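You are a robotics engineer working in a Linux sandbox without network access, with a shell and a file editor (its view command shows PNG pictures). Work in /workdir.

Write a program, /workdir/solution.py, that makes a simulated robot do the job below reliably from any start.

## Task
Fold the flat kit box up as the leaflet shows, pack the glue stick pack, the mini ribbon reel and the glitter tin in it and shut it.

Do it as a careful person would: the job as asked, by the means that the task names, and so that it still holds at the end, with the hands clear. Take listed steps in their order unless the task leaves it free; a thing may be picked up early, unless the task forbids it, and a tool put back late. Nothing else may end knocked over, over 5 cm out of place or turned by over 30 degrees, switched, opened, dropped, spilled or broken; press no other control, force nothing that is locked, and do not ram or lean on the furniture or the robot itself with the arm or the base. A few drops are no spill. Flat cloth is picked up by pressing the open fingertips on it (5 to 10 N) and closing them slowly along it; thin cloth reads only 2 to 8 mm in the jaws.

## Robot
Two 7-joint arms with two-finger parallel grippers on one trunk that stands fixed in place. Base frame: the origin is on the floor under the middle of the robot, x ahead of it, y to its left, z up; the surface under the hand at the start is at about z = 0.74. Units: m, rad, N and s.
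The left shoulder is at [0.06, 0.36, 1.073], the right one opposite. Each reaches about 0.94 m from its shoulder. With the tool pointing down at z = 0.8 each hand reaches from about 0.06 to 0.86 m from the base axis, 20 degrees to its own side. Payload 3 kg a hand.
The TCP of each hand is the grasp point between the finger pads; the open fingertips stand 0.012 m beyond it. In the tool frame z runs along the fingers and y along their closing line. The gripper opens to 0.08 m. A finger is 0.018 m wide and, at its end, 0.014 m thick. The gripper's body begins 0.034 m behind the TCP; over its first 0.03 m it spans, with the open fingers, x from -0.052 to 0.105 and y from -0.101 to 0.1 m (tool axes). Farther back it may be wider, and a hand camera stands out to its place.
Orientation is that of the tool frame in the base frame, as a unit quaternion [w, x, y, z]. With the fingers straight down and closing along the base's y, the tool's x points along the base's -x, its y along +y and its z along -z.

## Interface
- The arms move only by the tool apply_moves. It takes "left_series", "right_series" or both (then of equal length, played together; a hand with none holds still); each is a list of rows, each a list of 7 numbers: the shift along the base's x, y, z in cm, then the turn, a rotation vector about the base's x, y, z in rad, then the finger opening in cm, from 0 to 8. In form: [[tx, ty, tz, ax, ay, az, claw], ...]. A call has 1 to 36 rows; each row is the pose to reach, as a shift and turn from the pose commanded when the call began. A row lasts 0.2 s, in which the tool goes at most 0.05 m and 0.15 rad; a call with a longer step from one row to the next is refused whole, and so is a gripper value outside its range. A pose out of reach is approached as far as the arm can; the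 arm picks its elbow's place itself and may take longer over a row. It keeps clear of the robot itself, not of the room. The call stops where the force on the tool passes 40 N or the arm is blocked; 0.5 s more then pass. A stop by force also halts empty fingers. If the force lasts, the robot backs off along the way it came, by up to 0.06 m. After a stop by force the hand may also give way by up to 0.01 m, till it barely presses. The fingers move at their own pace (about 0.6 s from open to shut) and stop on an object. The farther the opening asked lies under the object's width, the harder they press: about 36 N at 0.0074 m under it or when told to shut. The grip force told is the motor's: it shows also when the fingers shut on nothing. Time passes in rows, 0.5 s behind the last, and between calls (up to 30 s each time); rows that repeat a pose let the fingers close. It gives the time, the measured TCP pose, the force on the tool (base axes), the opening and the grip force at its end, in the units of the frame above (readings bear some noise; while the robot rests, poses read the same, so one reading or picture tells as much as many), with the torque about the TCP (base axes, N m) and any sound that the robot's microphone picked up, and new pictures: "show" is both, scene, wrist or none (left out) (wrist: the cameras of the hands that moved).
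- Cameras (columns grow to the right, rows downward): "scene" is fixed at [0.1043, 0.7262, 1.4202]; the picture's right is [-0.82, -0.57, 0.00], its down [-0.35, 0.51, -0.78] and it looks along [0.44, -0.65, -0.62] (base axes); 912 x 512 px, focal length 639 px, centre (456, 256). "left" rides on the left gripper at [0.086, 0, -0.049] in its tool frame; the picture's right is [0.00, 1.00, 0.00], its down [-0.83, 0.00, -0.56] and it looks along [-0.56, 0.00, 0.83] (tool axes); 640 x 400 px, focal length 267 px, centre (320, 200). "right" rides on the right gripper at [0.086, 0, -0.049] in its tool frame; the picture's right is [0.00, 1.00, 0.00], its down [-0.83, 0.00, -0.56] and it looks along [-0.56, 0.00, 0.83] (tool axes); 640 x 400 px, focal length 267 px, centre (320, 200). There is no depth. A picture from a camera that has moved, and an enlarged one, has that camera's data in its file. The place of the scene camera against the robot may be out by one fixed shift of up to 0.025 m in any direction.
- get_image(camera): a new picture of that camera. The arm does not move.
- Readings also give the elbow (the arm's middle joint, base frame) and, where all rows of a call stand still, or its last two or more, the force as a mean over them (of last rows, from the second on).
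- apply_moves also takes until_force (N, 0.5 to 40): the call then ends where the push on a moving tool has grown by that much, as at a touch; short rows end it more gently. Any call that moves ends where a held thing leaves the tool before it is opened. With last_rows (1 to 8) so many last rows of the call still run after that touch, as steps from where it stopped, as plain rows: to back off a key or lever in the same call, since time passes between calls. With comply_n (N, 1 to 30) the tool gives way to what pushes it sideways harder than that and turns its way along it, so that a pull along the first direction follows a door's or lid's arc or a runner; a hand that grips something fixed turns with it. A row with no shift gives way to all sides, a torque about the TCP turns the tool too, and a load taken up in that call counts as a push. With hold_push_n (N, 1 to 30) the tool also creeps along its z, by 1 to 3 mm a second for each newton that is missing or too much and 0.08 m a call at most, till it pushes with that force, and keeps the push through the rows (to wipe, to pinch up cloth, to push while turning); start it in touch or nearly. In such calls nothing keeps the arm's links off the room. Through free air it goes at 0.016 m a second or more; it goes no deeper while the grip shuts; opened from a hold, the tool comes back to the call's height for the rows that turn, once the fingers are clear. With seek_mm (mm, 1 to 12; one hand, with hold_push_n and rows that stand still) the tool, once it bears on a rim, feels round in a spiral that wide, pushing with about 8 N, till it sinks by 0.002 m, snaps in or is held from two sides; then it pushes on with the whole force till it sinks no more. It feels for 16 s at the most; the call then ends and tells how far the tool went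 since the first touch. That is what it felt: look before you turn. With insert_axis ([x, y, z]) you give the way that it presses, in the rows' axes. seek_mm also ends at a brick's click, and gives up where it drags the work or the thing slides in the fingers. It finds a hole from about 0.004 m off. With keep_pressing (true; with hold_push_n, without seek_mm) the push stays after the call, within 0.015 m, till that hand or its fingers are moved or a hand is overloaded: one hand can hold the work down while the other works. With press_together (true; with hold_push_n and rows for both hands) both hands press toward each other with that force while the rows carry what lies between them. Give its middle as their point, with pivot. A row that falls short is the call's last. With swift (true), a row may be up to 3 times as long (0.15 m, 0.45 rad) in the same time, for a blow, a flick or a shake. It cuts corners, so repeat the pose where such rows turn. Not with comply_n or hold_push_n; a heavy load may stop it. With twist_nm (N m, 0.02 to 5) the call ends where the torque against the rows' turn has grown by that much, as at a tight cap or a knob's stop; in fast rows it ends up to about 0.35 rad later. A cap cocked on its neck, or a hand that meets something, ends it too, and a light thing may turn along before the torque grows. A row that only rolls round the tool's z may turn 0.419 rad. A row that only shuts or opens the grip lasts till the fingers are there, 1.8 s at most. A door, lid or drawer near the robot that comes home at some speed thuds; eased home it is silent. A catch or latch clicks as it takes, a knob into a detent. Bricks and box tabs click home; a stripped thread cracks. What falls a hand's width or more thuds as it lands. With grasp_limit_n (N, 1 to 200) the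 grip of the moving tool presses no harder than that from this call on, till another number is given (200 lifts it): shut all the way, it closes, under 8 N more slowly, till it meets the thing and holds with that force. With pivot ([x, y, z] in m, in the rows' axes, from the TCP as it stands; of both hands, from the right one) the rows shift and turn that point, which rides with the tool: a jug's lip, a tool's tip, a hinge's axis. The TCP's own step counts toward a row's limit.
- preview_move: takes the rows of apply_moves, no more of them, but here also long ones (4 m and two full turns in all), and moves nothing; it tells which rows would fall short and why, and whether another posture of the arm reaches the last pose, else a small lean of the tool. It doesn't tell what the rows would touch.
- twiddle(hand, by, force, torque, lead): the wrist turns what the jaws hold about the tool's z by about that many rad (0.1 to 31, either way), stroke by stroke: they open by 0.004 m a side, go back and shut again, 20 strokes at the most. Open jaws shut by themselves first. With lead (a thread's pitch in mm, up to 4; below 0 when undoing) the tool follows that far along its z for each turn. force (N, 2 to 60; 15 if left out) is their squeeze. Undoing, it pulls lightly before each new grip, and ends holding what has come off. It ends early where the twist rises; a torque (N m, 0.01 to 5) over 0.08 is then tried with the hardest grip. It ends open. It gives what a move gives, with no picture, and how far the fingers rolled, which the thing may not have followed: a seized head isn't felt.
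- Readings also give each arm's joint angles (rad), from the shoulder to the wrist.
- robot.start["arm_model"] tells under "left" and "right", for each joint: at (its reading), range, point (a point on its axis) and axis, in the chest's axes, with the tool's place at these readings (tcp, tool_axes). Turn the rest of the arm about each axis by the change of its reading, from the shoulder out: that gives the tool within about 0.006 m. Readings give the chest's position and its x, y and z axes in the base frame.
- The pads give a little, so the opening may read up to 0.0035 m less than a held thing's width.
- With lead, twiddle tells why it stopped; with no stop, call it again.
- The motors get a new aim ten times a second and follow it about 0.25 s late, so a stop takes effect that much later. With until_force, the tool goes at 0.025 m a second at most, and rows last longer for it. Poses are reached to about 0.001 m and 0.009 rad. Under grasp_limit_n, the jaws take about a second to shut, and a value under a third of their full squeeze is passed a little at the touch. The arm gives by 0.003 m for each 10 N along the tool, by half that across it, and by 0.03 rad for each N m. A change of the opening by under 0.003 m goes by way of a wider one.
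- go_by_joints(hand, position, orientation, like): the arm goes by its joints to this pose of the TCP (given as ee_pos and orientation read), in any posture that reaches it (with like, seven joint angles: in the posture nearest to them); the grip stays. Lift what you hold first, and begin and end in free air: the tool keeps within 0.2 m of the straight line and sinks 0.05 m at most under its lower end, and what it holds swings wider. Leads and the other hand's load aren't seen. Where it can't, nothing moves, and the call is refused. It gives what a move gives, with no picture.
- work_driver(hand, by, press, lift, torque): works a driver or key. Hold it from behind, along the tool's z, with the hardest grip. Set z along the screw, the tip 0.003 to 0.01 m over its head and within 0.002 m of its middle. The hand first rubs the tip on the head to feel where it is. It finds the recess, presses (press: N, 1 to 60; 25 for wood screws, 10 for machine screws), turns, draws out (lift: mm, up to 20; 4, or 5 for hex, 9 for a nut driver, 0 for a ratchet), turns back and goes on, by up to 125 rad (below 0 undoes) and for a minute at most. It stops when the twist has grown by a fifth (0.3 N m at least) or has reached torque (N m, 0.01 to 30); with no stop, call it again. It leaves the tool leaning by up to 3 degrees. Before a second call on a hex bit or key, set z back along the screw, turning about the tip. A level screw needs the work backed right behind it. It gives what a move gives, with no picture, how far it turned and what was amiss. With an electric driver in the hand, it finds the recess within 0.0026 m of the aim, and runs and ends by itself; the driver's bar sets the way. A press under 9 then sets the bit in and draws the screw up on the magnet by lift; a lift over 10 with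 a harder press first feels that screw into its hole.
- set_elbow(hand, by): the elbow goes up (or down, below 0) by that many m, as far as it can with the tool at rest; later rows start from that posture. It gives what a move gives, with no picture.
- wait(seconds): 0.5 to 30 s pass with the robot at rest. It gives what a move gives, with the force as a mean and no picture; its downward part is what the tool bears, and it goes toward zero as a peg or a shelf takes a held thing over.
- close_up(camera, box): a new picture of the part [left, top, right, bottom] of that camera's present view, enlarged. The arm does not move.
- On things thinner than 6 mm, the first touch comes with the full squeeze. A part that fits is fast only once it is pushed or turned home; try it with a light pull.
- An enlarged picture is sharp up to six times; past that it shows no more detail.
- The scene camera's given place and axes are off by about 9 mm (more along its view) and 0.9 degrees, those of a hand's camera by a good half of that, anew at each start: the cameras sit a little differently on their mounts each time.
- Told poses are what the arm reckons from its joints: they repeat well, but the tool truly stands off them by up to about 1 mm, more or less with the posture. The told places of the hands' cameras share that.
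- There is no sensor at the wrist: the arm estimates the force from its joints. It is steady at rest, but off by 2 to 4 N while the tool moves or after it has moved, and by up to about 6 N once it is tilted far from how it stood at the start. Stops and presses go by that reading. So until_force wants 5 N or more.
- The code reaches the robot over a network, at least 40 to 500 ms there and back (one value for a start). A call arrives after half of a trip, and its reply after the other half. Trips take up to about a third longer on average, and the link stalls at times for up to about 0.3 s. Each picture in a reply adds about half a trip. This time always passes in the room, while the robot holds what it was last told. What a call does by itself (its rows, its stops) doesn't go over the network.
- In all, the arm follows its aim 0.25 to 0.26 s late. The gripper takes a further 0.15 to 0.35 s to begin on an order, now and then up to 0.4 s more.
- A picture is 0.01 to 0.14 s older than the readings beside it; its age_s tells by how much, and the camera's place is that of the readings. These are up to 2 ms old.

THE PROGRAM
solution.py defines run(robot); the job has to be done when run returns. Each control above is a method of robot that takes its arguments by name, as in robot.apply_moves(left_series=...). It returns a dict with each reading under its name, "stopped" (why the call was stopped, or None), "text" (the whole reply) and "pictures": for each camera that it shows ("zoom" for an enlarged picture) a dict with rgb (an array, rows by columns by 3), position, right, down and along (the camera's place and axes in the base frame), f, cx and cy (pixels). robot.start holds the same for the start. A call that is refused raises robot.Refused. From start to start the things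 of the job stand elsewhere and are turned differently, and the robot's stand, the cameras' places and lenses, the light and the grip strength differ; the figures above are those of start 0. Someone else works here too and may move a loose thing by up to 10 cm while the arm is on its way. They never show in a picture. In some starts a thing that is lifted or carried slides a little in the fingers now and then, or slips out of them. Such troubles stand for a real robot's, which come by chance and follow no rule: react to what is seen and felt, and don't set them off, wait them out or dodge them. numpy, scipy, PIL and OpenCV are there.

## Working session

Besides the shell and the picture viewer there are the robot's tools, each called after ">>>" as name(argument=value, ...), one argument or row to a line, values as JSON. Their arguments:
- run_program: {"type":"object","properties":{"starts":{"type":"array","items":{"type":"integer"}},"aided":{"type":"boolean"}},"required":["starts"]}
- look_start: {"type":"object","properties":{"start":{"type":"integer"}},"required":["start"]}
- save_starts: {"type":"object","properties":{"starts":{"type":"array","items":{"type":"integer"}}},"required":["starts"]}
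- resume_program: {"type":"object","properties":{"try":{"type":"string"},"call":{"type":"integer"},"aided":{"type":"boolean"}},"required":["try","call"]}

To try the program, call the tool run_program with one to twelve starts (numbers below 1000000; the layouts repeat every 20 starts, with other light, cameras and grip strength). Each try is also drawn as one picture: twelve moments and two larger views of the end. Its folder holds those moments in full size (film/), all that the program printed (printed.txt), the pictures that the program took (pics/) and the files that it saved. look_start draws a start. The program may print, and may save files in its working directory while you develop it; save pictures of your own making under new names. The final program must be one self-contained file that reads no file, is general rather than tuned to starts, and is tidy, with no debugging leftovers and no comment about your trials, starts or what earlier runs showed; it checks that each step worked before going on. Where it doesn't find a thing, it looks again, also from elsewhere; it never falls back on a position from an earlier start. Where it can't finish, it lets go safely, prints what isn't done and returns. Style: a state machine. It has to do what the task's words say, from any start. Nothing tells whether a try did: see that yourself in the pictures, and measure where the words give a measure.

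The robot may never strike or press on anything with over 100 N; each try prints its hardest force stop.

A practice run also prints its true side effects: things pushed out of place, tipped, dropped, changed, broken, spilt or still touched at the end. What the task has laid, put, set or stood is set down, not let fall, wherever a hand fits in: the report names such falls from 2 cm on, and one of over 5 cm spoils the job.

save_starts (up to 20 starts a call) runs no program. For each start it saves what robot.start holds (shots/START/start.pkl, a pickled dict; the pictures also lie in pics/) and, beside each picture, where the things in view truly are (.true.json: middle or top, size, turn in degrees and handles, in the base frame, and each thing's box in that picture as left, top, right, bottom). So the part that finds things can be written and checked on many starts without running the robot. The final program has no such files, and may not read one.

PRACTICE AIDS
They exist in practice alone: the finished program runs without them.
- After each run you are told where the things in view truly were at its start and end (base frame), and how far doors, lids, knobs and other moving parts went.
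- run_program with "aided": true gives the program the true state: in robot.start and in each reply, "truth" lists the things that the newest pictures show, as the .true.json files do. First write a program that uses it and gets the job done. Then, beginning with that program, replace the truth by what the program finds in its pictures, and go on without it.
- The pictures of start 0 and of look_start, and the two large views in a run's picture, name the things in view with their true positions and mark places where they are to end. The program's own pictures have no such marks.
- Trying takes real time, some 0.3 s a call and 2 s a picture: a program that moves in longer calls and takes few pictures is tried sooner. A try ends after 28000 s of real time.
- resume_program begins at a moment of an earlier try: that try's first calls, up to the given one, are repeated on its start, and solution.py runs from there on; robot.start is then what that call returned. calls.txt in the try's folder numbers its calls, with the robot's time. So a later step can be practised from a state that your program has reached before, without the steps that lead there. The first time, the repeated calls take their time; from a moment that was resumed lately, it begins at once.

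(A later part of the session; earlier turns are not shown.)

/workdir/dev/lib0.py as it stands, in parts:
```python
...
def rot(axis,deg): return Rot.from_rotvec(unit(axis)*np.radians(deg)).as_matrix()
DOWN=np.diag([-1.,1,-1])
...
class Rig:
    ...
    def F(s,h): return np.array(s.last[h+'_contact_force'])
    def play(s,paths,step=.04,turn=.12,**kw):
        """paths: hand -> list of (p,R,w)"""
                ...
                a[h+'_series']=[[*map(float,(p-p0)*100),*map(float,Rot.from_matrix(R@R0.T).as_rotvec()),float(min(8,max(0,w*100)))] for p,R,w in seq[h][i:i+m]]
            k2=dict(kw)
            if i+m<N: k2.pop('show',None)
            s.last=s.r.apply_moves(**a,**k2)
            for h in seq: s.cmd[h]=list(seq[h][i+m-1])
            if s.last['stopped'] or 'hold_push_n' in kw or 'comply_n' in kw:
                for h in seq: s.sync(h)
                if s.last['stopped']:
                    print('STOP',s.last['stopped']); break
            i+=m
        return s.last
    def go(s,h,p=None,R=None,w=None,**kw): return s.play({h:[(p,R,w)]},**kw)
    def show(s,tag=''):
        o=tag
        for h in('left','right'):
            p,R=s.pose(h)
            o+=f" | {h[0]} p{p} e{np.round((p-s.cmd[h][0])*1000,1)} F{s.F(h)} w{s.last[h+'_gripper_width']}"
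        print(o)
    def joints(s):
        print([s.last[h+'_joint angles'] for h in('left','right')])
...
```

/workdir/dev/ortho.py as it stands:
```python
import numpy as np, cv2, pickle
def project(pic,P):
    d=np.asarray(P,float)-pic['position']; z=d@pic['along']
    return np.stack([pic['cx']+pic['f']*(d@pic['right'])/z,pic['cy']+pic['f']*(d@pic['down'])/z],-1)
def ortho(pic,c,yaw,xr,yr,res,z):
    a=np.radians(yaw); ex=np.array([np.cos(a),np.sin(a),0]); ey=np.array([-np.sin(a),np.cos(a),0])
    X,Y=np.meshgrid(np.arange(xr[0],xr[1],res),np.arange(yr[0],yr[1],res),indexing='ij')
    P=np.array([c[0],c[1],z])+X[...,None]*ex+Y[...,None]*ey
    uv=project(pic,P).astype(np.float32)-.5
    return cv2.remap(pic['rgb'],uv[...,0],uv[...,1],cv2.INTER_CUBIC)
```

>>> run_program(
  starts=[7],
)

```text
start 7: the program ran to its end; ended at 15 s after 8 calls; force stops 0; side effects: none; picture: runs/004_start7/film.png
truly, at the start (base frame, m): flat kit box middle [0.587, 0.119, 0.741], turned 1.0 degrees; glue stick pack middle [0.469, -0.152, 0.752], turned -166.0 degrees; flat kit box inside top [0.587, 0.121, 0.743], turned 1.0 degrees; mini ribbon reel middle [0.516, -0.296, 0.753], turned -155.0 degrees; glitter tin middle [0.458, -0.23, 0.753], turned -180.0 degrees; flat kit box left side middle [0.478, 0.117, 0.741], turned to 0.0 degrees (shut 90.0, open 0.0); flat kit box left front ear middle [0.48, 0.01, 0.741], turned to -0.0 degrees (shut 90.0, open 0.0); order tray middle [0.482, -0.226, 0.746], turned -170.0 degrees; flat kit box front wall middle [0.589, 0.015, 0.741], turned to -0.0 degrees (shut 90.0, open 0.0); flat kit box wall top middle [0.59, -0.011, 0.741], turned to -0.0 degrees (shut 90.0, open 0.0); flat kit box left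 back ear middle [0.476, 0.22, 0.741], turned to 0.0 degrees (shut 90.0, open 0.0); flat kit box inner wall middle [0.59, -0.037, 0.741], turned to -0.0 degrees (shut 90.0, open 0.0); flat kit box back wall middle [0.585, 0.223, 0.741], turned to -0.0 degrees (shut 90.0, open 0.0); flat kit box right side middle [0.696, 0.121, 0.741], turned to 0.0 degrees (shut 90.0, open 0.0); flat kit box right front ear middle [0.698, 0.014, 0.741], turned to -0.0 degrees (shut 90.0, open 0.0); flat kit box left lid wing middle [0.484, 0.323, 0.741], turned to 0.0 degrees (shut 90.0, open 0.0)
truly, at the end (base frame, m): flat kit box middle [0.587, 0.119, 0.741], turned 1.0 degrees; glue stick pack middle [0.469, -0.152, 0.752], turned -166.0 degrees; flat kit box inside top [0.587, 0.121, 0.743], turned 1.0 degrees; mini ribbon reel middle [0.516, -0.296, 0.753], turned -155.0 degrees; glitter tin middle [0.458, -0.23, 0.753], turned -180.0 degrees; order tray middle [0.482, -0.226, 0.746], turned -170.0 degrees; flat kit box left front ear middle [0.48, 0.01, 0.741], turned to -0.0 degrees (shut 90.0, open 0.0); flat kit box inner wall middle [0.59, -0.037, 0.741], turned to -0.0 degrees (shut 90.0, open 0.0); flat kit box left side middle [0.478, 0.117, 0.741], turned to 0.0 degrees (shut 90.0, open 0.0); flat kit box wall top middle [0.59, -0.011, 0.741], turned to -0.0 degrees (shut 90.0, open 0.0); flat kit box front wall middle [0.589, 0.015, 0.741], turned to -0.0 degrees (shut 90.0, open 0.0); flat kit box left back ear middle [0.476, 0.22, 0.741], turned to 0.0 degrees (shut 90.0, open 0.0); flat kit box back wall middle [0.585, 0.223, 0.741], turned to -0.0 degrees (shut 90.0, open 0.0); flat kit box left lid wing middle [0.484, 0.323, 0.741], turned to 0.0 degrees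 (shut 90.0, open 0.0); flat kit box right front ear middle [0.698, 0.014, 0.741], turned to -0.0 degrees (shut 90.0, open 0.0); flat kit box right side middle [0.696, 0.121, 0.741], turned to 0.0 degrees (shut 90.0, open 0.0)
truly, parts that move: flat kit box left side turns from 90 (shut) to 0 (open) degrees: 0 at the start, 0 to 0 on the way, 0 at the end; flat kit box left front ear turns from 90 (shut) to 0 (open) degrees: -0 at the start, -0 to -0 on the way, -0 at the end; flat kit box front wall turns from 90 (shut) to 0 (open) degrees: -0 at the start, -0 to -0 on the way, -0 at the end; flat kit box wall top turns from 90 (shut) to 0 (open) degrees: -0 at the start, -0 to -0 on the way, -0 at the end; flat kit box left back ear turns from 90 (shut) to 0 (open) degrees: 0 at the start, 0 to 0 on the way, 0 at the end; flat kit box inner wall turns from 90 (shut) to 0 (open) degrees: -0 at the start, -0 to -0 on the way, -0 at the end; flat kit box back wall turns from 90 (shut) to 0 (open) degrees: -0 at the start, -0 to -0 on the way, -0 at the end; flat kit box right side turns from 90 (shut) to 0 (open) degrees: 0 at the start, 0 to 0 on the way, 0 at the end
[0.45   0.1113 1.0639] [[ 0.      1.      0.    ]
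 [ 0.5593  0.     -0.829 ]
 [-0.829   0.     -0.5593]]
[0.45   0.1113 0.9761] [[ 0.     -1.      0.    ]
 [ 0.5593  0.     -0.829 ]
 [ 0.829   0.      0.5593]]
 | l p[0.4491 0.1112 1.0634] e[-0.9 -0.1 -0.5] F[ 3.1 -0.5 -2. ] w0.08 | r p[ 0.4492 -0.1498  1.    ] e[-0.8  0.2  0. ] F[1.1 0.3 0.2] w0.0401
[[1.459, -0.696, -1.059, 2.662, 0.618, 0.506, -1.686], [0.154, -0.23, 0.339, 2.512, 0.108, 0.852, 0.412]]
 | l p[0.4497 0.1109 1.0633] e[-0.3 -0.4 -0.6] F[ 3.3 -0.3 -1.4] w0.08 | r p[ 0.4498 -0.1499  0.9999] e[-0.2  0.1 -0.1] F[ 0.1  0.8 -0.1] w0.0794
 | l p[0.4497 0.1109 1.0633] e[-0.3 -0.4 -0.6] F[ 2.8  0.1 -1.3] w0.08 | r p[ 0.4498 -0.1499  0.9999] e[-0.2  0.1 -0.1] F[-0.2  0.4 -0.1] w0.0
```

```bash
cd /workdir; python3 -c "
from PIL import Image
import numpy as np,pickle,cv2,sys
sys.path.insert(0,'dev')
from ortho import project
p='runs/004_start7/'
a=[]
for i in range(4):
    pic=pickle.load(open(p+f's{i}.pkl','rb')); im=pic['rgb'].copy()
    st=.02 if i in(0,2) else .01
    for dx in np.arange(-6,7)*st:
        for dz in np.arange(-2,8)*st:
            u=project(pic,[.4495+dx,-.15,1+dz]); cv2.circle(im,tuple(np.round(u).astype(int)),2 if abs(dx)+abs(dz)<1e-6 else 1,(255,0,0),-1)
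    a.append(im[::-1,::-1])
Image.fromarray(np.vstack([np.hstack(a[:2]),np.hstack(a[2:])])).save('pics/a.png')
"
```

```text
(no output)
```

View /workdir/pics/a.png

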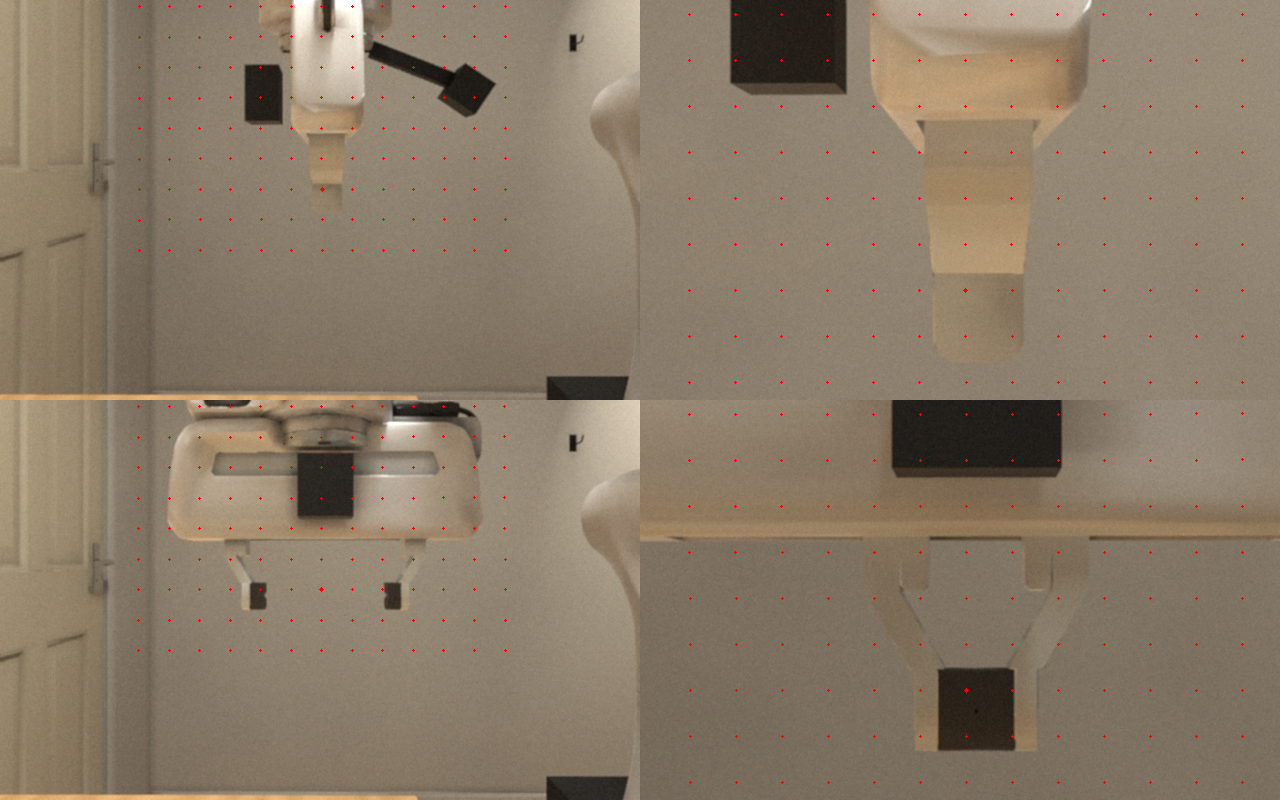

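```bash
cd /workdir/dev; cat > lib1.py <<'EOF'
TZ=.74
PIV={'left side':(-86.5,0),'right side':(86.5,0),'front wall':(0,-81.5),'back wall':(0,81.5)}
def tmap(tr): return {t['name'].replace('flat kit box','').strip():t for t in tr}
class Box:
    def __init__(s,tr): s.update(tr)
    def update(s,tr):
        T=tmap(tr)
        if '' not in T: print('box not seen'); return
        c=np.array(T['']['centre']); yaw=np.radians(T['']['yaw'])
        A=[(0,0)];Bp=[c[:2]]
        for n,q in PIV.items():
            if n in T: A.append(q); Bp.append(T[n]['pivot'][:2])
        for n,q in {'lid':(0,126.5),'lid flap':(0,279),'wall top':(0,-126.5),'inner wall':(0,-133.5)}.items():
            par={'lid':['back wall'],'lid flap':['back wall','lid'],'wall top':['front wall'],'inner wall':['front wall','wall top']}[n]
            if n in T and all(k in T and abs(T[k]['now'])<1 for k in par): A.append(q); Bp.append(T[n]['pivot'][:2])
        A=np.array(A)/1000;Bp=np.array(Bp)
        if len(A)>2:
            a=A-A.mean(0);b=Bp-Bp.mean(0); y2=np.arctan2((a[:,0]*b[:,1]-a[:,1]*b[:,0]).sum(),(a*b).sum())
            yaw=np.clip(y2,yaw-.0087,yaw+.0087)
        s.yaw=yaw; s.R=rot([0,0,1],np.degrees(yaw)); s.c=np.r_[Bp.mean(0)-s.R[:2,:2]@A.mean(0),TZ]
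    def P(s,x,y,z): return s.c+s.R@np.array([x,y,z])/1000
    def inv(s,p): return s.R.T@(np.asarray(p)-s.c)*1000
    def pose(s,pt,Rb,tip=(0,0,12),w=None):
        R=s.R@Rb; return (s.P(*pt)-R@np.array(tip)/1000,R,None if w is None else w/1000)
SH={'left side':'L','right side':'R','left front ear':'lf','right front ear':'rf','left back ear':'lb','right back ear':'rb','front wall':'F','wall top':'T','inner wall':'I','back wall':'B','lid':'Lid','left lid wing':'lw','right lid wing':'rw','lid flap':'fl'}
def state(g,tag='',cams=('scene',),name=None):
    T={}
    for c in cams:
        g.pic(c,name); T.update(tmap(g.truth))
    g.T=T
    b=T.get('',{})
    print('##',tag,b.get('centre'),b.get('yaw'),b.get('tilt'),' '.join(f"{v}={T[k]['now']:.0f}" for k,v in SH.items() if k in T))
    return T
def Rx(d): return rot([1,0,0],d)
def Ry(d): return rot([0,1,0],d)
def Rz(d): return rot([0,0,1],d)
def cs(d): return np.cos(np.radians(d)),np.sin(np.radians(d))
EOF
cat > p3.py <<'EOF'
def run(robot):
    g=Rig(robot); b=Box(robot.start['truth']); print(b.c,np.degrees(b.yaw))
    Rr=Rx(35)@Rz(90)@DOWN   # right hand leans to -y
    Rl=Rx(0)@Rz(-90)@DOWN
    print(Rr,Rl)
    g.play({'right':[b.pose((0,-55,150),Rr,w=0)],'left':[b.pose((-95,60,200),Rl,w=80)]}); g.show('up'); g.joints()
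    g.play({'right':[b.pose((0,-55,20),Rr,w=0)]}); g.show()
    g.play({'right':[b.pose((0,-55,-5),Rr,w=0)]},until_force=10); g.show('hold'); print(b.inv(g.pose('right')[0]+g.pose('right')[1]@[0,0,.012]))
    print(g.last['text'])
    state(g)
    # left hand: pad of the near finger on the edge
    ty=Rl[:,1]; sg=-np.sign(ty[0]); tip=(0,sg*40,12)
    Rl=Ry(-8)@Rl
    g.play({'left':[b.pose((-137,50,60),Rl,tip),b.pose((-137,50,8),Rl,tip)]}); g.show()
    g.play({'left':[b.pose((-137,50,-5),Rl,tip)]},until_force=5); g.show('table'); print(b.inv(g.pose('left')[0]+g.pose('left')[1]@np.array(tip)/1000))
    g.play({'left':[b.pose((-137,50,1.5),Rl,tip)]}); g.show()
    for x in(-133,-131,-129.5):
        g.play({'left':[b.pose((x,50,1.5),Rl,tip)]}); g.show(str(x))
    state(g)
    for a in (10,20,30,45):
        c,s=cs(a); g.play({'left':[b.pose((-86.5-43*c,50,1.5+43*s),Rl,tip)]}); g.show(str(a)); state(g)
    g.play({'left':[b.pose((-150,50,40),Rl,tip)]}); state(g,'rel')
EOF
cat lib0.py lib1.py p3.py > ../solution.py
cat > /workdir/dev/last <<'EOF'
#!/bin/bash
ls -d /workdir/runs/*/ | sort -V | tail -${1:-1}
EOF
chmod +x last
```

```text
(no output)
```

>>> run_program(
  starts=[1],
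  aided=true,
)

```text
start 1: the program ran to its end; ended at 21 s after 21 calls; force stops 0; side effects: none; picture: runs/005_start1/film.png
truly, at the start (base frame, m): flat kit box middle [0.463, 0.198, 0.741], turned -1.0 degrees; glue stick pack middle [0.617, -0.156, 0.752], turned 163.0 degrees; flat kit box inside top [0.463, 0.2, 0.743], turned -1.0 degrees; mini ribbon reel middle [0.581, -0.303, 0.753], turned 174.0 degrees; glitter tin middle [0.567, -0.217, 0.753], turned 149.0 degrees; box leaflet middle [0.797, 0.219, 0.873], turned -96.0 degrees; order tray middle [0.59, -0.226, 0.746], turned 159.0 degrees; flat kit box right side middle [0.572, 0.197, 0.741], turned to 0.0 degrees (shut 90.0, open 0.0); flat kit box right back ear middle [0.572, 0.301, 0.741], turned to 0.0 degrees (shut 90.0, open 0.0); flat kit box right front ear middle [0.57, 0.091, 0.741], turned to -0.0 degrees (shut 90.0, open 0.0); flat kit box back wall middle [0.464, 0.303, 0.741], turned to -0.0 degrees (shut 90.0, open 0.0); flat kit box front wall middle [0.461, 0.094, 0.741], turned to -0.0 degrees (shut 90.0, open 0.0); flat kit box right lid wing middle [0.564, 0.404, 0.741], turned to 0.0 degrees (shut 90.0, open 0.0); flat kit box wall top middle [0.461, 0.068, 0.741], turned to -0.0 degrees (shut 90.0, open 0.0); flat kit box inner wall middle [0.461, 0.043, 0.741], turned to -0.0 degrees (shut 90.0, open 0.0); purple t-shirt middle [0.832, -0.255, 0.776], its own corners (two of the hem, then the upper outer ends) [[0.832, -0.175, 0.742], [0.843, -0.248, 0.742], [0.74, -0.302, 0.741], [0.915, -0.2, 0.741]], the middle of its top edge [0.819, -0.337, 0.745], 19% lying open
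truly, at the end (base frame, m): flat kit box middle [0.464, 0.199, 0.741], turned 0.0 degrees; glue stick pack middle [0.617, -0.156, 0.752], turned 163.0 degrees; flat kit box inside top [0.464, 0.201, 0.743], turned 0.0 degrees; flat kit box front wall middle [0.463, 0.095, 0.742], turned to 0.0 degrees (shut 90.0, open 0.0); flat kit box wall top middle [0.463, 0.069, 0.742], turned to -0.0 degrees (shut 90.0, open 0.0); flat kit box left side middle [0.355, 0.2, 0.742], turned to 0.0 degrees (shut 90.0, open 0.0); flat kit box left back ear middle [0.356, 0.304, 0.742], turned to 0.0 degrees (shut 90.0, open 0.0); flat kit box inner wall middle [0.463, 0.043, 0.742], turned to -0.0 degrees (shut 90.0, open 0.0); flat kit box right front ear middle [0.572, 0.092, 0.742], turned to 0.0 degrees (shut 90.0, open 0.0); flat kit box right side middle [0.573, 0.198, 0.742], turned to 0.0 degrees (shut 90.0, open 0.0); flat kit box back wall middle [0.465, 0.303, 0.741], turned to 0.0 degrees (shut 90.0, open 0.0); flat kit box left lid wing middle [0.366, 0.406, 0.742], turned to 0.0 degrees (shut 90.0, open 0.0); flat kit box lid middle [0.465, 0.402, 0.741], turned to -0.0 degrees (shut 90.0, open 0.0); flat kit box right back ear middle [0.574, 0.302, 0.742], turned to 0.0 degrees (shut 90.0, open 0.0); flat kit box right lid wing middle [0.565, 0.405, 0.741], turned to 0.0 degrees (shut 90.0, open 0.0); flat kit box lid flap middle [0.466, 0.497, 0.741], turned to 0.0 degrees (shut 90.0, open 0.0)
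truly, parts that move: flat kit box right side turns from 90 (shut) to 0 (open) degrees: 0 at the start, 0 to 0 on the way, 0 at the end; flat kit box right back ear turns from 90 (shut) to 0 (open) degrees: 0 at the start, 0 to 0 on the way, 0 at the end; flat kit box right front ear turns from 90 (shut) to 0 (open) degrees: -0 at the start, -0 to -0 on the way, 0 at the end; flat kit box back wall turns from 90 (shut) to 0 (open) degrees: -0 at the start, -0 to -0 on the way, 0 at the end; flat kit box front wall turns from 90 (shut) to 0 (open) degrees: -0 at the start, -0 to -0 on the way, 0 at the end; flat kit box right lid wing turns from 90 (shut) to 0 (open) degrees: 0 at the start, 0 to 0 on the way, 0 at the end; flat kit box wall top turns from 90 (shut) to 0 (open) degrees: -0 at the start, -0 to -0 on the way, -0 at the end; flat kit box inner wall turns from 90 (shut) to 0 (open) degrees: -0 at the start, -0 to -0 on the way, -0 at the end
ion: [0.0002, 0.0001, 1.0731]
chest axes: [[1.0, 0.0, 0.0001], [0.0, 1.0, 0.0], [-0.0001, 0.0, 1.0]]
stopped in row 1 (right hand): the force on the tool changed by as much as was asked; the commanded pose now lies on the row's line, as far along as the tool got
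##  [0.463, 0.198, 0.741] -1.0 0 L=0 R=0 lf=0 rf=0 lb=0 rb=0 F=0 T=-0 I=-0 B=0 lw=0
 | l p[0.3644 0.2487 0.7654] e[ 0.5 -0.7 -0.1] F[ 0.2 -1.6 -1. ] w0.08 | r p[0.4623 0.1365 0.7587] e[ 0.2 -0.1  0.1] F[-0.4  0.1  1.4] w0.0
STOP stopped in row 1 (left hand): the force on the tool changed by as much as was asked; the commanded pose now lies on the row's line, as far along as the tool got
table | l p[0.364  0.2498 0.7595] e[0. 0. 0.] F[-0.9 -1.7  2.2] w0.08 | r p[0.462  0.1367 0.7587] e[-0.1  0.1  0.1] F[-0.9 -0.4  1. ] w0.0
[-136.9921   50.4264    2.2462]
 | l p[0.3637 0.2488 0.7599] e[-0.2 -0.6  0.9] F[ 0.3 -2.1  4.9] w0.0798 | r p[0.462  0.1366 0.7587] e[-0.1  0.   0.1] F[-1.3 -0.4  1.1] w0.0
-133 | l p[0.3649 0.2488 0.7594] e[-3.  -0.5  0.4] F[-6.1  0.1  6.3] w0.08 | r p[0.4619 0.1367 0.7588] e[-0.2  0.1  0.2] F[-0.7 -0.3  1. ] w0.0
-131 | l p[0.3679 0.2488 0.7596] e[-2.  -0.5  0.6] F[-4.  -0.7  3. ] w0.08 | r p[0.4619 0.1367 0.7588] e[-0.2  0.1  0.2] F[-0.4 -0.8  1.2] w0.0
-129.5 | l p[0.3686 0.2485 0.7592] e[-2.8 -0.8  0.2] F[-7.5  0.1  6.2] w0.08 | r p[0.4619 0.1367 0.7588] e[-0.2  0.1  0.2] F[-0.9 -0.9  1.3] w0.0
##  [0.464, 0.199, 0.741] 0.0 0 R=0 rf=0 lb=0 rb=0 F=0 T=-0 I=-0 B=-0 Lid=0 lw=0 rw=0 fl=0
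10 | l p[0.3722 0.2487 0.7669] e[ 0.1 -0.6  0.5] F[-0.5 -0.7  0.5] w0.08 | r p[0.4621 0.1367 0.7587] e[0.  0.1 0.1] F[-0.7 -0.8  0.8] w0.0
##  [0.464, 0.199, 0.741] 0.0 0 R=0 rf=0 lb=0 rb=0 F=0 T=-0 I=-0 B=-0 Lid=0 lw=0 rw=0 fl=0
20 | l p[0.3742 0.2488 0.7739] e[ 0.2 -0.5  0.2] F[ 0.5 -1.8 -0.5] w0.08 | r p[0.4621 0.1367 0.7587] e[0.  0.1 0.1] F[-0.4 -1.2  1.7] w0.0
##  [0.464, 0.199, 0.741] 0.0 0 L=0 R=0 rf=0 lb=0 rb=0 F=0 T=-0 I=-0 B=-0 Lid=-0 lw=0 rw=0
30 | l p[0.3769 0.2482 0.7808] e[-0.3 -1.1  0.3] F[ 0.7 -1.9 -0.9] w0.08 | r p[0.4621 0.1367 0.7587] e[0.  0.1 0.1] F[-1.3 -0.4  1.7] w0.0
##  [0.464, 0.199, 0.741] 0.0 0 L=0 R=0 rf=0 lb=0 rb=0 F=0 T=-0 I=-0 B=0 Lid=-0 lw=0 rw=0
45 | l p[0.3837 0.2487 0.7897] e[-0.3 -0.5  0.3] F[ 0.1 -1.2  0.5] w0.08 | r p[0.462  0.1367 0.7588] e[-0.1  0.1  0.2] F[-0.6  0.6  2.5] w0.0
##  [0.464, 0.199, 0.741] 0.0 0 L=0 R=0 lf=0 rf=0 lb=0 rb=0 F=0 T=-0 I=-0 B=0 Lid=-0 lw=0
## rel [0.464, 0.199, 0.741] 0.0 0 L=0 R=0 rf=0 lb=0 rb=0 F=0 T=-0 I=-0 B=0 Lid=-0 lw=0
```

```bash
cd /workdir; cat $(dev/last)printed.txt
```

```text
[0.4625 0.1985 0.74  ] -0.5338522021836798
[[-0.     -1.      0.    ]
 [-0.8192  0.      0.5736]
 [-0.5736  0.     -0.8192]] [[-0.  1.  0.]
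 [ 1.  0.  0.]
 [ 0.  0. -1.]]
up | l p[0.3679 0.2594 0.9519] e[-0.2  0.1 -0.1] F[-0.6 -1.4  0.2] w0.08 | r p[0.4616 0.1369 0.8998] e[-0.3  0.3 -0. ] F[ 1.3 -0.4  2.5] w0.0
[[0.3, -0.511, 0.017, 2.922, 0.017, 0.728, -1.279], [0.387, 0.456, 0.534, 2.122, 0.841, 0.227, -1.532]]
 | l p[0.3679 0.2591 0.9518] e[-0.2 -0.2 -0.2] F[ 0.  -1.6 -0.1] w0.08 | r p[0.4619 0.1371 0.7704] e[-0.   0.5  0.6] F[-0.9 -0.4  3.4] w0.0
STOP stopped in row 1 (right hand): the force on the tool changed by as much as was asked; the commanded pose now lies on the row's line, as far along as the tool got
hold | l p[0.3681 0.2591 0.9518] e[ 0.  -0.2 -0.2] F[ 0.7 -0.9 -0.1] w0.08 | r p[0.4621 0.1366 0.7586] e[0. 0. 0.] F[-1.4  0.4  2.6] w0.0
[  0.2089 -54.9882   8.7671]
time: 6.8
left_ee_pos: [0.3681, 0.2591, 0.9518]
left_orientation: [0.002, 0.71, 0.704, -0.001]
left_contact_force: [0.7, -0.9, -0.1]
left_wrist_torque: [-0.08, -0.06, -0.13]
left_gripper_width: 0.08
left_grip_force: 0.0
left_joint angles: [0.3, -0.51, 0.017, 2.92, 0.017, 0.73, -1.278]
left_elbow: [-0.019, 0.3829, 1.389]
right_ee_pos: [0.4621, 0.1366, 0.7586]
right_orientation: [0.214, -0.671, 0.678, 0.211]
right_contact_force: [-1.4, 0.4, 2.6]
right_wrist_torque: [-0.16, -0.22, -0.11]
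right_gripper_width: 0.0
right_grip_force: 30.5
right_joint angles: [0.304, 0.873, 0.653, 1.988, 0.901, -0.024, -1.808]
right_elbow: [0.316, -0.2271, 1.2262]
right joints allow a turn about the tool's z of: [4.189, -3.665]
chest position: [0.0002, 0.0001, 1.0731]
chest axes: [[1.0, 0.0, 0.0001], [0.0, 1.0, 0.0], [-0.0001, 0.0, 1.0]]
stopped in row 1 (right hand): the force on the tool changed by as much as was asked; the commanded pose now lies on the row's line, as far along as the tool got
##  [0.463, 0.198, 0.741] -1.0 0 L=0 R=0 lf=0 rf=0 lb=0 rb=0 F=0 T=-0 I=-0 B=0 lw=0
 | l p[0.3644 0.2487 0.7654] e[ 0.5 -0.7 -0.1] F[ 0.2 -1.6 -1. ] w0.08 | r p[0.4623 0.1365 0.7587] e[ 0.2 -0.1  0.1] F[-0.4  0.1  1.4] w0.0
STOP stopped in row 1 (left hand): the force on the tool changed by as much as was asked; the commanded pose now lies on the row's line, as far along as the tool got
table | l p[0.364  0.2498 0.7595] e[0. 0. 0.] F[-0.9 -1.7  2.2] w0.08 | r p[0.462  0.1367 0.7587] e[-0.1  0.1  0.1] F[-0.9 -0.4  1. ] w0.0
[-136.9921   50.4264    2.2462]
 | l p[0.3637 0.2488 0.7599] e[-0.2 -0.6  0.9] F[ 0.3 -2.1  4.9] w0.0798 | r p[0.462  0.1366 0.7587] e[-0.1  0.   0.1] F[-1.3 -0.4  1.1] w0.0
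-133 | l p[0.3649 0.2488 0.7594] e[-3.  -0.5  0.4] F[-6.1  0.1  6.3] w0.08 | r p[0.4619 0.1367 0.7588] e[-0.2  0.1  0.2] F[-0.7 -0.3  1. ] w0.0
-131 | l p[0.3679 0.2488 0.7596] e[-2.  -0.5  0.6] F[-4.  -0.7  3. ] w0.08 | r p[0.4619 0.1367 0.7588] e[-0.2  0.1  0.2] F[-0.4 -0.8  1.2] w0.0
-129.5 | l p[0.3686 0.2485 0.7592] e[-2.8 -0.8  0.2] F[-7.5  0.1  6.2] w0.08 | r p[0.4619 0.1367 0.7588] e[-0.2  0.1  0.2] F[-0.9 -0.9  1.3] w0.0
##  [0.464, 0.199, 0.741] 0.0 0 R=0 rf=0 lb=0 rb=0 F=0 T=-0 I=-0 B=-0 Lid=0 lw=0 rw=0 fl=0
10 | l p[0.3722 0.2487 0.7669] e[ 0.1 -0.6  0.5] F[-0.5 -0.7  0.5] w0.08 | r p[0.4621 0.1367 0.7587] e[0.  0.1 0.1] F[-0.7 -0.8  0.8] w0.0
##  [0.464, 0.199, 0.741] 0.0 0 R=0 rf=0 lb=0 rb=0 F=0 T=-0 I=-0 B=-0 Lid=0 lw=0 rw=0 fl=0
20 | l p[0.3742 0.2488 0.7739] e[ 0.2 -0.5  0.2] F[ 0.5 -1.8 -0.5] w0.08 | r p[0.4621 0.1367 0.7587] e[0.  0.1 0.1] F[-0.4 -1.2  1.7] w0.0
##  [0.464, 0.199, 0.741] 0.0 0 L=0 R=0 rf=0 lb=0 rb=0 F=0 T=-0 I=-0 B=-0 Lid=-0 lw=0 rw=0
30 | l p[0.3769 0.2482 0.7808] e[-0.3 -1.1  0.3] F[ 0.7 -1.9 -0.9] w0.08 | r p[0.4621 0.1367 0.7587] e[0.  0.1 0.1] F[-1.3 -0.4  1.7] w0.0
##  [0.464, 0.199, 0.741] 0.0 0 L=0 R=0 rf=0 lb=0 rb=0 F=0 T=-0 I=-0 B=0 Lid=-0 lw=0 rw=0
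45 | l p[0.3837 0.2487 0.7897] e[-0.3 -0.5  0.3] F[ 0.1 -1.2  0.5] w0.08 | r p[0.462  0.1367 0.7588] e[-0.1  0.1  0.2] F[-0.6  0.6  2.5] w0.0
##  [0.464, 0.199, 0.741] 0.0 0 L=0 R=0 lf=0 rf=0 lb=0 rb=0 F=0 T=-0 I=-0 B=0 Lid=-0 lw=0
## rel [0.464, 0.199, 0.741] 0.0 0 L=0 R=0 rf=0 lb=0 rb=0 F=0 T=-0 I=-0 B=0 Lid=-0 lw=0
```

```bash
cd /workdir/dev; cat >> lib1.py <<'EOF'
_log=open('log.txt','a')
def print(*a):
    _log.write(' '.join(str(x) for x in a)+'\n'); _log.flush()
def tipb(g,b,h,tip=(0,0,12)):
    p,R=g.pose(h); return b.inv(p+R@np.array(tip)/1000)
def sh(g,b,h,tag='',tip=(0,0,12)):
    p,R=g.pose(h); print(tag,h[0],np.round(tipb(g,b,h,tip),1),'e',np.round(b.R.T@(p-g.cmd[h][0])*1000,1),'F',np.round(b.R.T@g.F(h),1),'w',round(g.last[h+'_gripper_width']*1000,1),g.last[h+'_grip_force'], *[l for l in g.last['text'].split('\n') if 'sound' in l or 'hear' in l])
def touch(g,b,h,depth=.015,f=6):
    g.go(h,g.cmd[h][0]-[0,0,depth],until_force=f)
def hold(g,b,h,pt,Rb,press=.003,tip=(0,0,12),w=0):
    x,y,z=pt
    g.play({h:[b.pose((x,y,z+15),Rb,tip,w)]}); touch(g,b,h,.025)
    g.go(h,g.cmd[h][0]-[0,0,press]); sh(g,b,h,'hold',tip)
EOF
sed -i "s/print('STOP',s.last\['stopped'\]); break/print('STOP',s.last['stopped'][:75]); break/" lib0.py
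cat > p3.py <<'EOF'
def run(robot):
    g=Rig(robot); b=Box(robot.start['truth'])
    Rr=Rx(35)@Rz(90)@DOWN   # right hand leans to -y
    Rl=Rx(0)@Rz(-90)@DOWN
    g.play({'right':[b.pose((0,-55,150),Rr,w=0)],'left':[b.pose((-95,60,200),Rl,w=80)]})
    hold(g,b,'right',(0,-55,8),Rr,.005)
    tip=(0,-40,12)
    Rl=Ry(-3.5)@Rl
    g.play({'left':[b.pose((-137,50,60),Rl,tip),b.pose((-137,50,8),Rl,tip)]})
    touch(g,b,'left'); sh(g,b,'left','table',tip); z0=tipb(g,b,'left',tip)[2]
    for x in(-137,-133,-131,-129.5):
        g.play({'left':[b.pose((x,50,z0+.3),Rl,tip)]}); sh(g,b,'left',x,tip)
    state(g)
    for a in (10,20,30,45):
        c,s=cs(a); g.play({'left':[b.pose((-86.5-43*c,50,z0+43*s),Rl,tip)]}); sh(g,b,'left',a,tip); state(g,a,('scene','right'))
    g.play({'left':[b.pose((-150,50,40),Rl,tip)]}); state(g,'rel',('scene','right'))
EOF
cat lib0.py lib1.py p3.py > ../solution.py
```

```text
(no output)
```

>>> run_program(
  starts=[1],
  aided=true,
)

```text
start 1: the program ran to its end; ended at 23 s after 26 calls; force stops 0; side effects: kit box is still touched; picture: runs/006_start1/film.png
truly, at the start (base frame, m): flat kit box middle [0.463, 0.198, 0.741], turned -1.0 degrees; glue stick pack middle [0.617, -0.156, 0.752], turned 163.0 degrees; flat kit box inside top [0.463, 0.2, 0.743], turned -1.0 degrees; mini ribbon reel middle [0.581, -0.303, 0.753], turned 174.0 degrees; glitter tin middle [0.567, -0.217, 0.753], turned 149.0 degrees; box leaflet middle [0.797, 0.219, 0.873], turned -96.0 degrees; order tray middle [0.59, -0.226, 0.746], turned 159.0 degrees; flat kit box right side middle [0.572, 0.197, 0.741], turned to 0.0 degrees (shut 90.0, open 0.0); flat kit box right back ear middle [0.572, 0.301, 0.741], turned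 to 0.0 degrees (shut 90.0, open 0.0); flat kit box right front ear middle [0.57, 0.091, 0.741], turned to -0.0 degrees (shut 90.0, open 0.0); flat kit box back wall middle [0.464, 0.303, 0.741], turned to -0.0 degrees (shut 90.0, open 0.0); flat kit box front wall middle [0.461, 0.094, 0.741], turned to -0.0 degrees (shut 90.0, open 0.0); flat kit box right lid wing middle [0.564, 0.404, 0.741], turned to 0.0 degrees (shut 90.0, open 0.0); flat kit box wall top middle [0.461, 0.068, 0.741], turned to -0.0 degrees (shut 90.0, open 0.0); flat kit box inner wall middle [0.461, 0.043, 0.741], turned to -0.0 degrees (shut 90.0, open 0.0); purple t-shirt middle [0.832, -0.255, 0.776], its own corners (two of the hem, then the upper outer ends) [[0.832, -0.175, 0.742], [0.843, -0.248, 0.742], [0.74, -0.302, 0.741], [0.915, -0.2, 0.741]], the middle of its top edge [0.819, -0.337, 0.745], 19% lying open
truly, at the end (base frame, m): flat kit box middle [0.465, 0.199, 0.741], turned -1.0 degrees; glue stick pack middle [0.617, -0.156, 0.752], turned 163.0 degrees; flat kit box inside top [0.465, 0.201, 0.743], turned -1.0 degrees; flat kit box front wall middle [0.464, 0.095, 0.742], turned to 0.0 degrees (shut 90.0, open 0.0); flat kit box wall top middle [0.463, 0.069, 0.742], turned to -0.0 degrees (shut 90.0, open 0.0); flat kit box left side middle [0.356, 0.2, 0.742], turned to 0.0 degrees (shut 90.0, open 0.0); flat kit box left back ear middle [0.358, 0.304, 0.742], turned to 0.0 degrees (shut 90.0, open 0.0); flat kit box inner wall middle [0.463, 0.043, 0.742], turned to -0.0 degrees (shut 90.0, open 0.0); flat kit box right front ear middle [0.573, 0.09, 0.742], turned to 0.0 degrees (shut 90.0, open 0.0); flat kit box right side middle [0.574, 0.197, 0.742], turned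 to 0.0 degrees (shut 90.0, open 0.0); flat kit box back wall middle [0.467, 0.303, 0.741], turned to 0.0 degrees (shut 90.0, open 0.0); flat kit box left lid wing middle [0.369, 0.406, 0.741], turned to 0.0 degrees (shut 90.0, open 0.0); flat kit box lid middle [0.468, 0.402, 0.741], turned to -0.0 degrees (shut 90.0, open 0.0); flat kit box right back ear middle [0.576, 0.301, 0.742], turned to 0.0 degrees (shut 90.0, open 0.0); flat kit box right lid wing middle [0.567, 0.404, 0.741], turned to 0.0 degrees (shut 90.0, open 0.0); flat kit box lid flap middle [0.47, 0.497, 0.741], turned to 0.0 degrees (shut 90.0, open 0.0)
truly, parts that move: flat kit box right side turns from 90 (shut) to 0 (open) degrees: 0 at the start, 0 to 0 on the way, 0 at the end; flat kit box right back ear turns from 90 (shut) to 0 (open) degrees: 0 at the start, 0 to 0 on the way, 0 at the end; flat kit box right front ear turns from 90 (shut) to 0 (open) degrees: -0 at the start, -0 to -0 on the way, 0 at the end; flat kit box back wall turns from 90 (shut) to 0 (open) degrees: -0 at the start, -0 to -0 on the way, 0 at the end; flat kit box front wall turns from 90 (shut) to 0 (open) degrees: -0 at the start, -0 to -0 on the way, 0 at the end; flat kit box right lid wing turns from 90 (shut) to 0 (open) degrees: 0 at the start, 0 to 0 on the way, 0 at the end; flat kit box wall top turns from 90 (shut) to 0 (open) degrees: -0 at the start, -0 to -0 on the way, -0 at the end; flat kit box inner wall turns from 90 (shut) to 0 (open) degrees: -0 at the start, -0 to -0 on the way, -0 at the end
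```

```bash
cd /workdir; cat $(dev/last)log.txt
```

```text
STOP stopped in row 1 (right hand): the force on the tool changed by as much as 
hold r [  0.5 -54.6   8.7] e [-0.   0.1  4.7] F [-2.7 -1.4 14.6] w 0.0 30.3
STOP stopped in row 1 (left hand): the force on the tool changed by as much as w
table l [-137.6   50.5    1.2] e [0. 0. 0.] F [ 0.1 -2.1  1.6] w 80.0 0.1
-137 l [-136.8   49.7    1. ] e [ 0.3 -0.4 -0.5] F [ 0.4 -1.1  1.1] w 80.0 0.1
-133 l [-132.4   49.5    1.4] e [ 0.7 -0.6 -0.1] F [ 0.9 -1.1  0.9] w 80.0 0.1
-131 l [-130.    49.6    1.3] e [ 1.1 -0.4 -0.2] F [-0.8 -1.   0.1] w 80.0 0.0
-129.5 l [-128.7   49.3    1.3] e [ 0.9 -0.7 -0.2] F [-0.7 -1.5 -0.5] w 80.0 0.1
##  [0.465, 0.198, 0.742] -1.0 0 L=0 R=0 rf=0 lb=0 rb=0 F=0 T=-0 I=-0 B=-0 Lid=0 lw=0 rw=0
10 l [-128.2   49.8    8.4] e [ 0.7 -0.3 -0.3] F [-0.1 -0.4 -1.1] w 80.0 0.0
## 10 [0.465, 0.198, 0.741] -1.0 0 L=0 R=0 rf=0 lb=0 rb=0 F=0 T=-0 I=-0 B=-0 Lid=-0 lw=0 rw=0 fl=0
20 l [-126.1   49.9   15.6] e [ 0.9 -0.2 -0.3] F [ 0.7 -0.9 -0.1] w 80.0 0.1
## 20 [0.465, 0.198, 0.741] -1.0 0 L=0 R=0 rf=0 lb=0 rb=0 F=0 T=-0 I=-0 B=-0 Lid=0 lw=0 rw=0 fl=0
30 l [-123.    49.6   22.5] e [ 0.8 -0.4 -0.2] F [ 0.4 -2.  -0.3] w 80.0 0.1
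## 30 [0.465, 0.199, 0.741] -1.0 0 L=0 R=0 rf=0 lb=0 rb=0 F=0 T=-0 I=-0 B=-0 Lid=0 lw=0 rw=0 fl=0
45 l [-116.1   49.5   31.1] e [ 0.9 -0.5 -0.5] F [-0.7 -0.6 -0.8] w 80.0 0.1
## 45 [0.465, 0.199, 0.741] -1.0 0 L=0 R=0 rf=0 lb=0 rb=0 F=0 T=-0 I=-0 B=0 Lid=-0 lw=0 rw=0 fl=0
## rel [0.465, 0.199, 0.741] -1.0 0 L=0 R=0 rf=0 lb=0 rb=0 F=0 T=-0 I=-0 B=-0 Lid=-0 lw=0 rw=0 fl=0
```

```bash
cd /workdir/dev; cat > p3.py <<'EOF'
def run(robot):
    g=Rig(robot); b=Box(robot.start['truth'])
    Rl=Rx(0)@Rz(-90)@DOWN
    tip=(0,40,12)
    R=Ry(-2.0)@Rl
    g.play({'right':[((.4,-.25,1.05),None,None)],'left':[b.pose((-55,0,200),R,tip,w=80)]})
    g.play({'left':[b.pose((-55,0,12),R,tip)]})
    touch(g,b,'left'); sh(g,b,'left','table',tip); z0=tipb(g,b,'left',tip)[2]
    g.play({'left':[b.pose((-55,0,z0-3),R,tip)]}); sh(g,b,'left','press',tip)
    g.go('left',w=0,grasp_limit_n=5); sh(g,b,'left','shut',tip)
    state(g,'',('scene','left'))
    w=g.last['left_gripper_width']*1000; tip=(0,w/2,12); x=tipb(g,b,'left',tip)[0]
    for a in (5,10,15,20,25):
        g.play({'left':[b.pose((x,0,z0-3+14*cs(a)[1]),Ry(a)@Rl,tip)]}); sh(g,b,'left',a,tip); state(g,a,('scene','left'))
    g.go('left',w=0.08); sh(g,b,'left','open',tip)
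    g.go('left',g.cmd['left'][0]+[-.02,0,.08]); state(g,'rel',('scene','left'))
EOF
cat lib0.py lib1.py p3.py > ../solution.py
```

```text
(no output)
```

>>> run_program(
  starts=[1],
  aided=true,
)

```text
start 1: the program ran to its end; ended at 26 s after 26 calls; force stops 0; side effects: none; picture: runs/007_start1/film.png
truly, at the start (base frame, m): flat kit box middle [0.463, 0.198, 0.741], turned -1.0 degrees; glue stick pack middle [0.617, -0.156, 0.752], turned 163.0 degrees; flat kit box inside top [0.463, 0.2, 0.743], turned -1.0 degrees; mini ribbon reel middle [0.581, -0.303, 0.753], turned 174.0 degrees; glitter tin middle [0.567, -0.217, 0.753], turned 149.0 degrees; box leaflet middle [0.797, 0.219, 0.873], turned -96.0 degrees; order tray middle [0.59, -0.226, 0.746], turned 159.0 degrees; flat kit box right side middle [0.572, 0.197, 0.741], turned to 0.0 degrees (shut 90.0, open 0.0); flat kit box right back ear middle [0.572, 0.301, 0.741], turned to 0.0 degrees (shut 90.0, open 0.0); flat kit box right front ear middle [0.57, 0.091, 0.741], turned to -0.0 degrees (shut 90.0, open 0.0); flat kit box back wall middle [0.464, 0.303, 0.741], turned to -0.0 degrees (shut 90.0, open 0.0); flat kit box front wall middle [0.461, 0.094, 0.741], turned to -0.0 degrees (shut 90.0, open 0.0); flat kit box right lid wing middle [0.564, 0.404, 0.741], turned to 0.0 degrees (shut 90.0, open 0.0); flat kit box wall top middle [0.461, 0.068, 0.741], turned to -0.0 degrees (shut 90.0, open 0.0); flat kit box inner wall middle [0.461, 0.043, 0.741], turned to -0.0 degrees (shut 90.0, open 0.0); purple t-shirt middle [0.832, -0.255, 0.776], its own corners (two of the hem, then the upper outer ends) [[0.832, -0.175, 0.742], [0.843, -0.248, 0.742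], [0.74, -0.302, 0.741], [0.915, -0.2, 0.741]], the middle of its top edge [0.819, -0.337, 0.745], 19% lying open
truly, at the end (base frame, m): flat kit box middle [0.467, 0.197, 0.742], turned -1.0 degrees; glue stick pack middle [0.617, -0.156, 0.752], turned 163.0 degrees; flat kit box inside top [0.467, 0.199, 0.743], turned -1.0 degrees; mini ribbon reel middle [0.581, -0.303, 0.753], turned 174.0 degrees; glitter tin middle [0.567, -0.217, 0.753], turned 149.0 degrees; flat kit box left side middle [0.358, 0.198, 0.742], turned to 0.7 degrees (shut 90.0, open 0.0); flat kit box left back ear middle [0.359, 0.302, 0.742], turned to 0.5 degrees (shut 90.0, open 0.0); flat kit box left front ear middle [0.357, 0.091, 0.742], turned to 0.2 degrees (shut 90.0, open 0.0); flat kit box back wall middle [0.468, 0.301, 0.742], turned to -0.0 degrees (shut 90.0, open 0.0); flat kit box front wall middle [0.466, 0.093, 0.742], turned to 0.1 degrees (shut 90.0, open 0.0); flat kit box wall top middle [0.466, 0.067, 0.742], turned to 0.0 degrees (shut 90.0, open 0.0); flat kit box inner wall middle [0.465, 0.042, 0.742], turned to 0.0 degrees (shut 90.0, open 0.0); flat kit box left lid wing middle [0.37, 0.404, 0.742], turned to 0.1 degrees (shut 90.0, open 0.0); flat kit box right side middle [0.576, 0.196, 0.742], turned to 0.5 degrees (shut 90.0, open 0.0); flat kit box lid middle [0.469, 0.4, 0.741], turned to 0.0 degrees (shut 90.0, open 0.0); flat kit box right back ear middle [0.577, 0.3, 0.742], turned to 0.3 degrees (shut 90.0, open 0.0)
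truly, parts that move: flat kit box right side turns from 90 (shut) to 0 (open) degrees: 0 at the start, 0 to 0.5 on the way, 0.5 at the end; flat kit box right back ear turns from 90 (shut) to 0 (open) degrees: 0 at the start, 0 to 0.3 on the way, 0.3 at the end; flat kit box right front ear turns from 90 (shut) to 0 (open) degrees: -0 at the start, -0 to -0 on the way, -0 at the end; flat kit box back wall turns from 90 (shut) to 0 (open) degrees: -0 at the start, -0 to 0.1 on the way, -0 at the end; flat kit box front wall turns from 90 (shut) to 0 (open) degrees: -0 at the start, -0 to 0.1 on the way, 0.1 at the end; flat kit box right lid wing turns from 90 (shut) to 0 (open) degrees: 0 at the start, 0 to 0 on the way, 0 at the end; flat kit box wall top turns from 90 (shut) to 0 (open) degrees: -0 at the start, -0 to -0 on the way, 0 at the end; flat kit box inner wall turns from 90 (shut) to 0 (open) degrees: -0 at the start, -0 to -0 on the way, 0 at the end
```

```bash
cd /workdir; cat $(dev/last)log.txt
```

```text
STOP stopped in row 1 (left hand): the force on the tool changed by as much as w
table l [-55.4   0.3   3.7] e [0. 0. 0.] F [ 0.5 -1.7 -1.1] w 80.0 0.2
press l [-55.3  -0.    3.4] e [-0.3  0.   2.8] F [-0.6  2.2  9. ] w 80.0 0.1
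shut l [-55.3  -1.3   3.4] e [-0.3 -1.2  2.7] F [-1.1 -2.3 10.2] w 67.3 4.2
##  [0.465, 0.198, 0.741] 0.0 0 L=-0 R=0 lf=0 rf=-0 lb=0 rb=0 F=0 T=-0 I=-0 B=0 Lid=-0 lw=0
5 l [-60.1  -1.2   3.7] e [ 1.4 -0.9  1.6] F [-1.  -0.7  3.2] w 61.1 0.1
## 5 [0.463, 0.197, 0.741] 0.0 0 L=1 R=0 lf=0 lb=0 rb=0 F=0 T=0 I=0 B=0 Lid=-0 lw=0
10 l [-61.1  -0.4   3. ] e [ 0.5 -0.3 -0.2] F [ 1.  -1.2  1.7] w 41.0 0.5
## 10 [0.456, 0.198, 0.741] -1.0 0 L=1 R=0 lf=0 lb=0 rb=0 F=-0 T=0 I=0 B=0 Lid=-0 lw=0
15 l [-60.7  -0.7   4.1] e [ 1.  -0.6 -0.1] F [ 0.  -1.8  0.8] w 17.0 0.1
## 15 [0.456, 0.198, 0.741] -1.0 0 L=1 R=0 lf=0 lb=0 rb=0 F=-0 T=0 I=0 B=0 Lid=-0 lw=0
20 l [-60.9   0.3   5.6] e [0.7 0.3 0.1] F [-0.9 -1.4  0.5] w 0.0 8.4
## 20 [0.456, 0.198, 0.741] -1.0 0 L=1 R=0 lf=0 rf=-0 lb=0 rb=0 F=-0 T=0 I=0 B=0 lw=0
25 l [-61.6  -1.    6.2] e [ 0.1 -0.9 -0.4] F [ 0.9 -0.5 -0.9] w 0.0 8.3
## 25 [0.456, 0.198, 0.741] -1.0 0 L=1 R=0 lf=0 rf=-0 lb=0 rb=0 F=-0 T=0 I=0 B=0 lw=0
open l [-61.2  -1.3  10.3] e [ 0.2 -1.2  3.4] F [-4.2 -2.5 10.9] w 78.8 0.0
## rel [0.467, 0.197, 0.742] -1.0 0 L=1 R=0 lf=0 lb=0 rb=0 F=0 T=0 I=0 B=-0 Lid=0 lw=0
```

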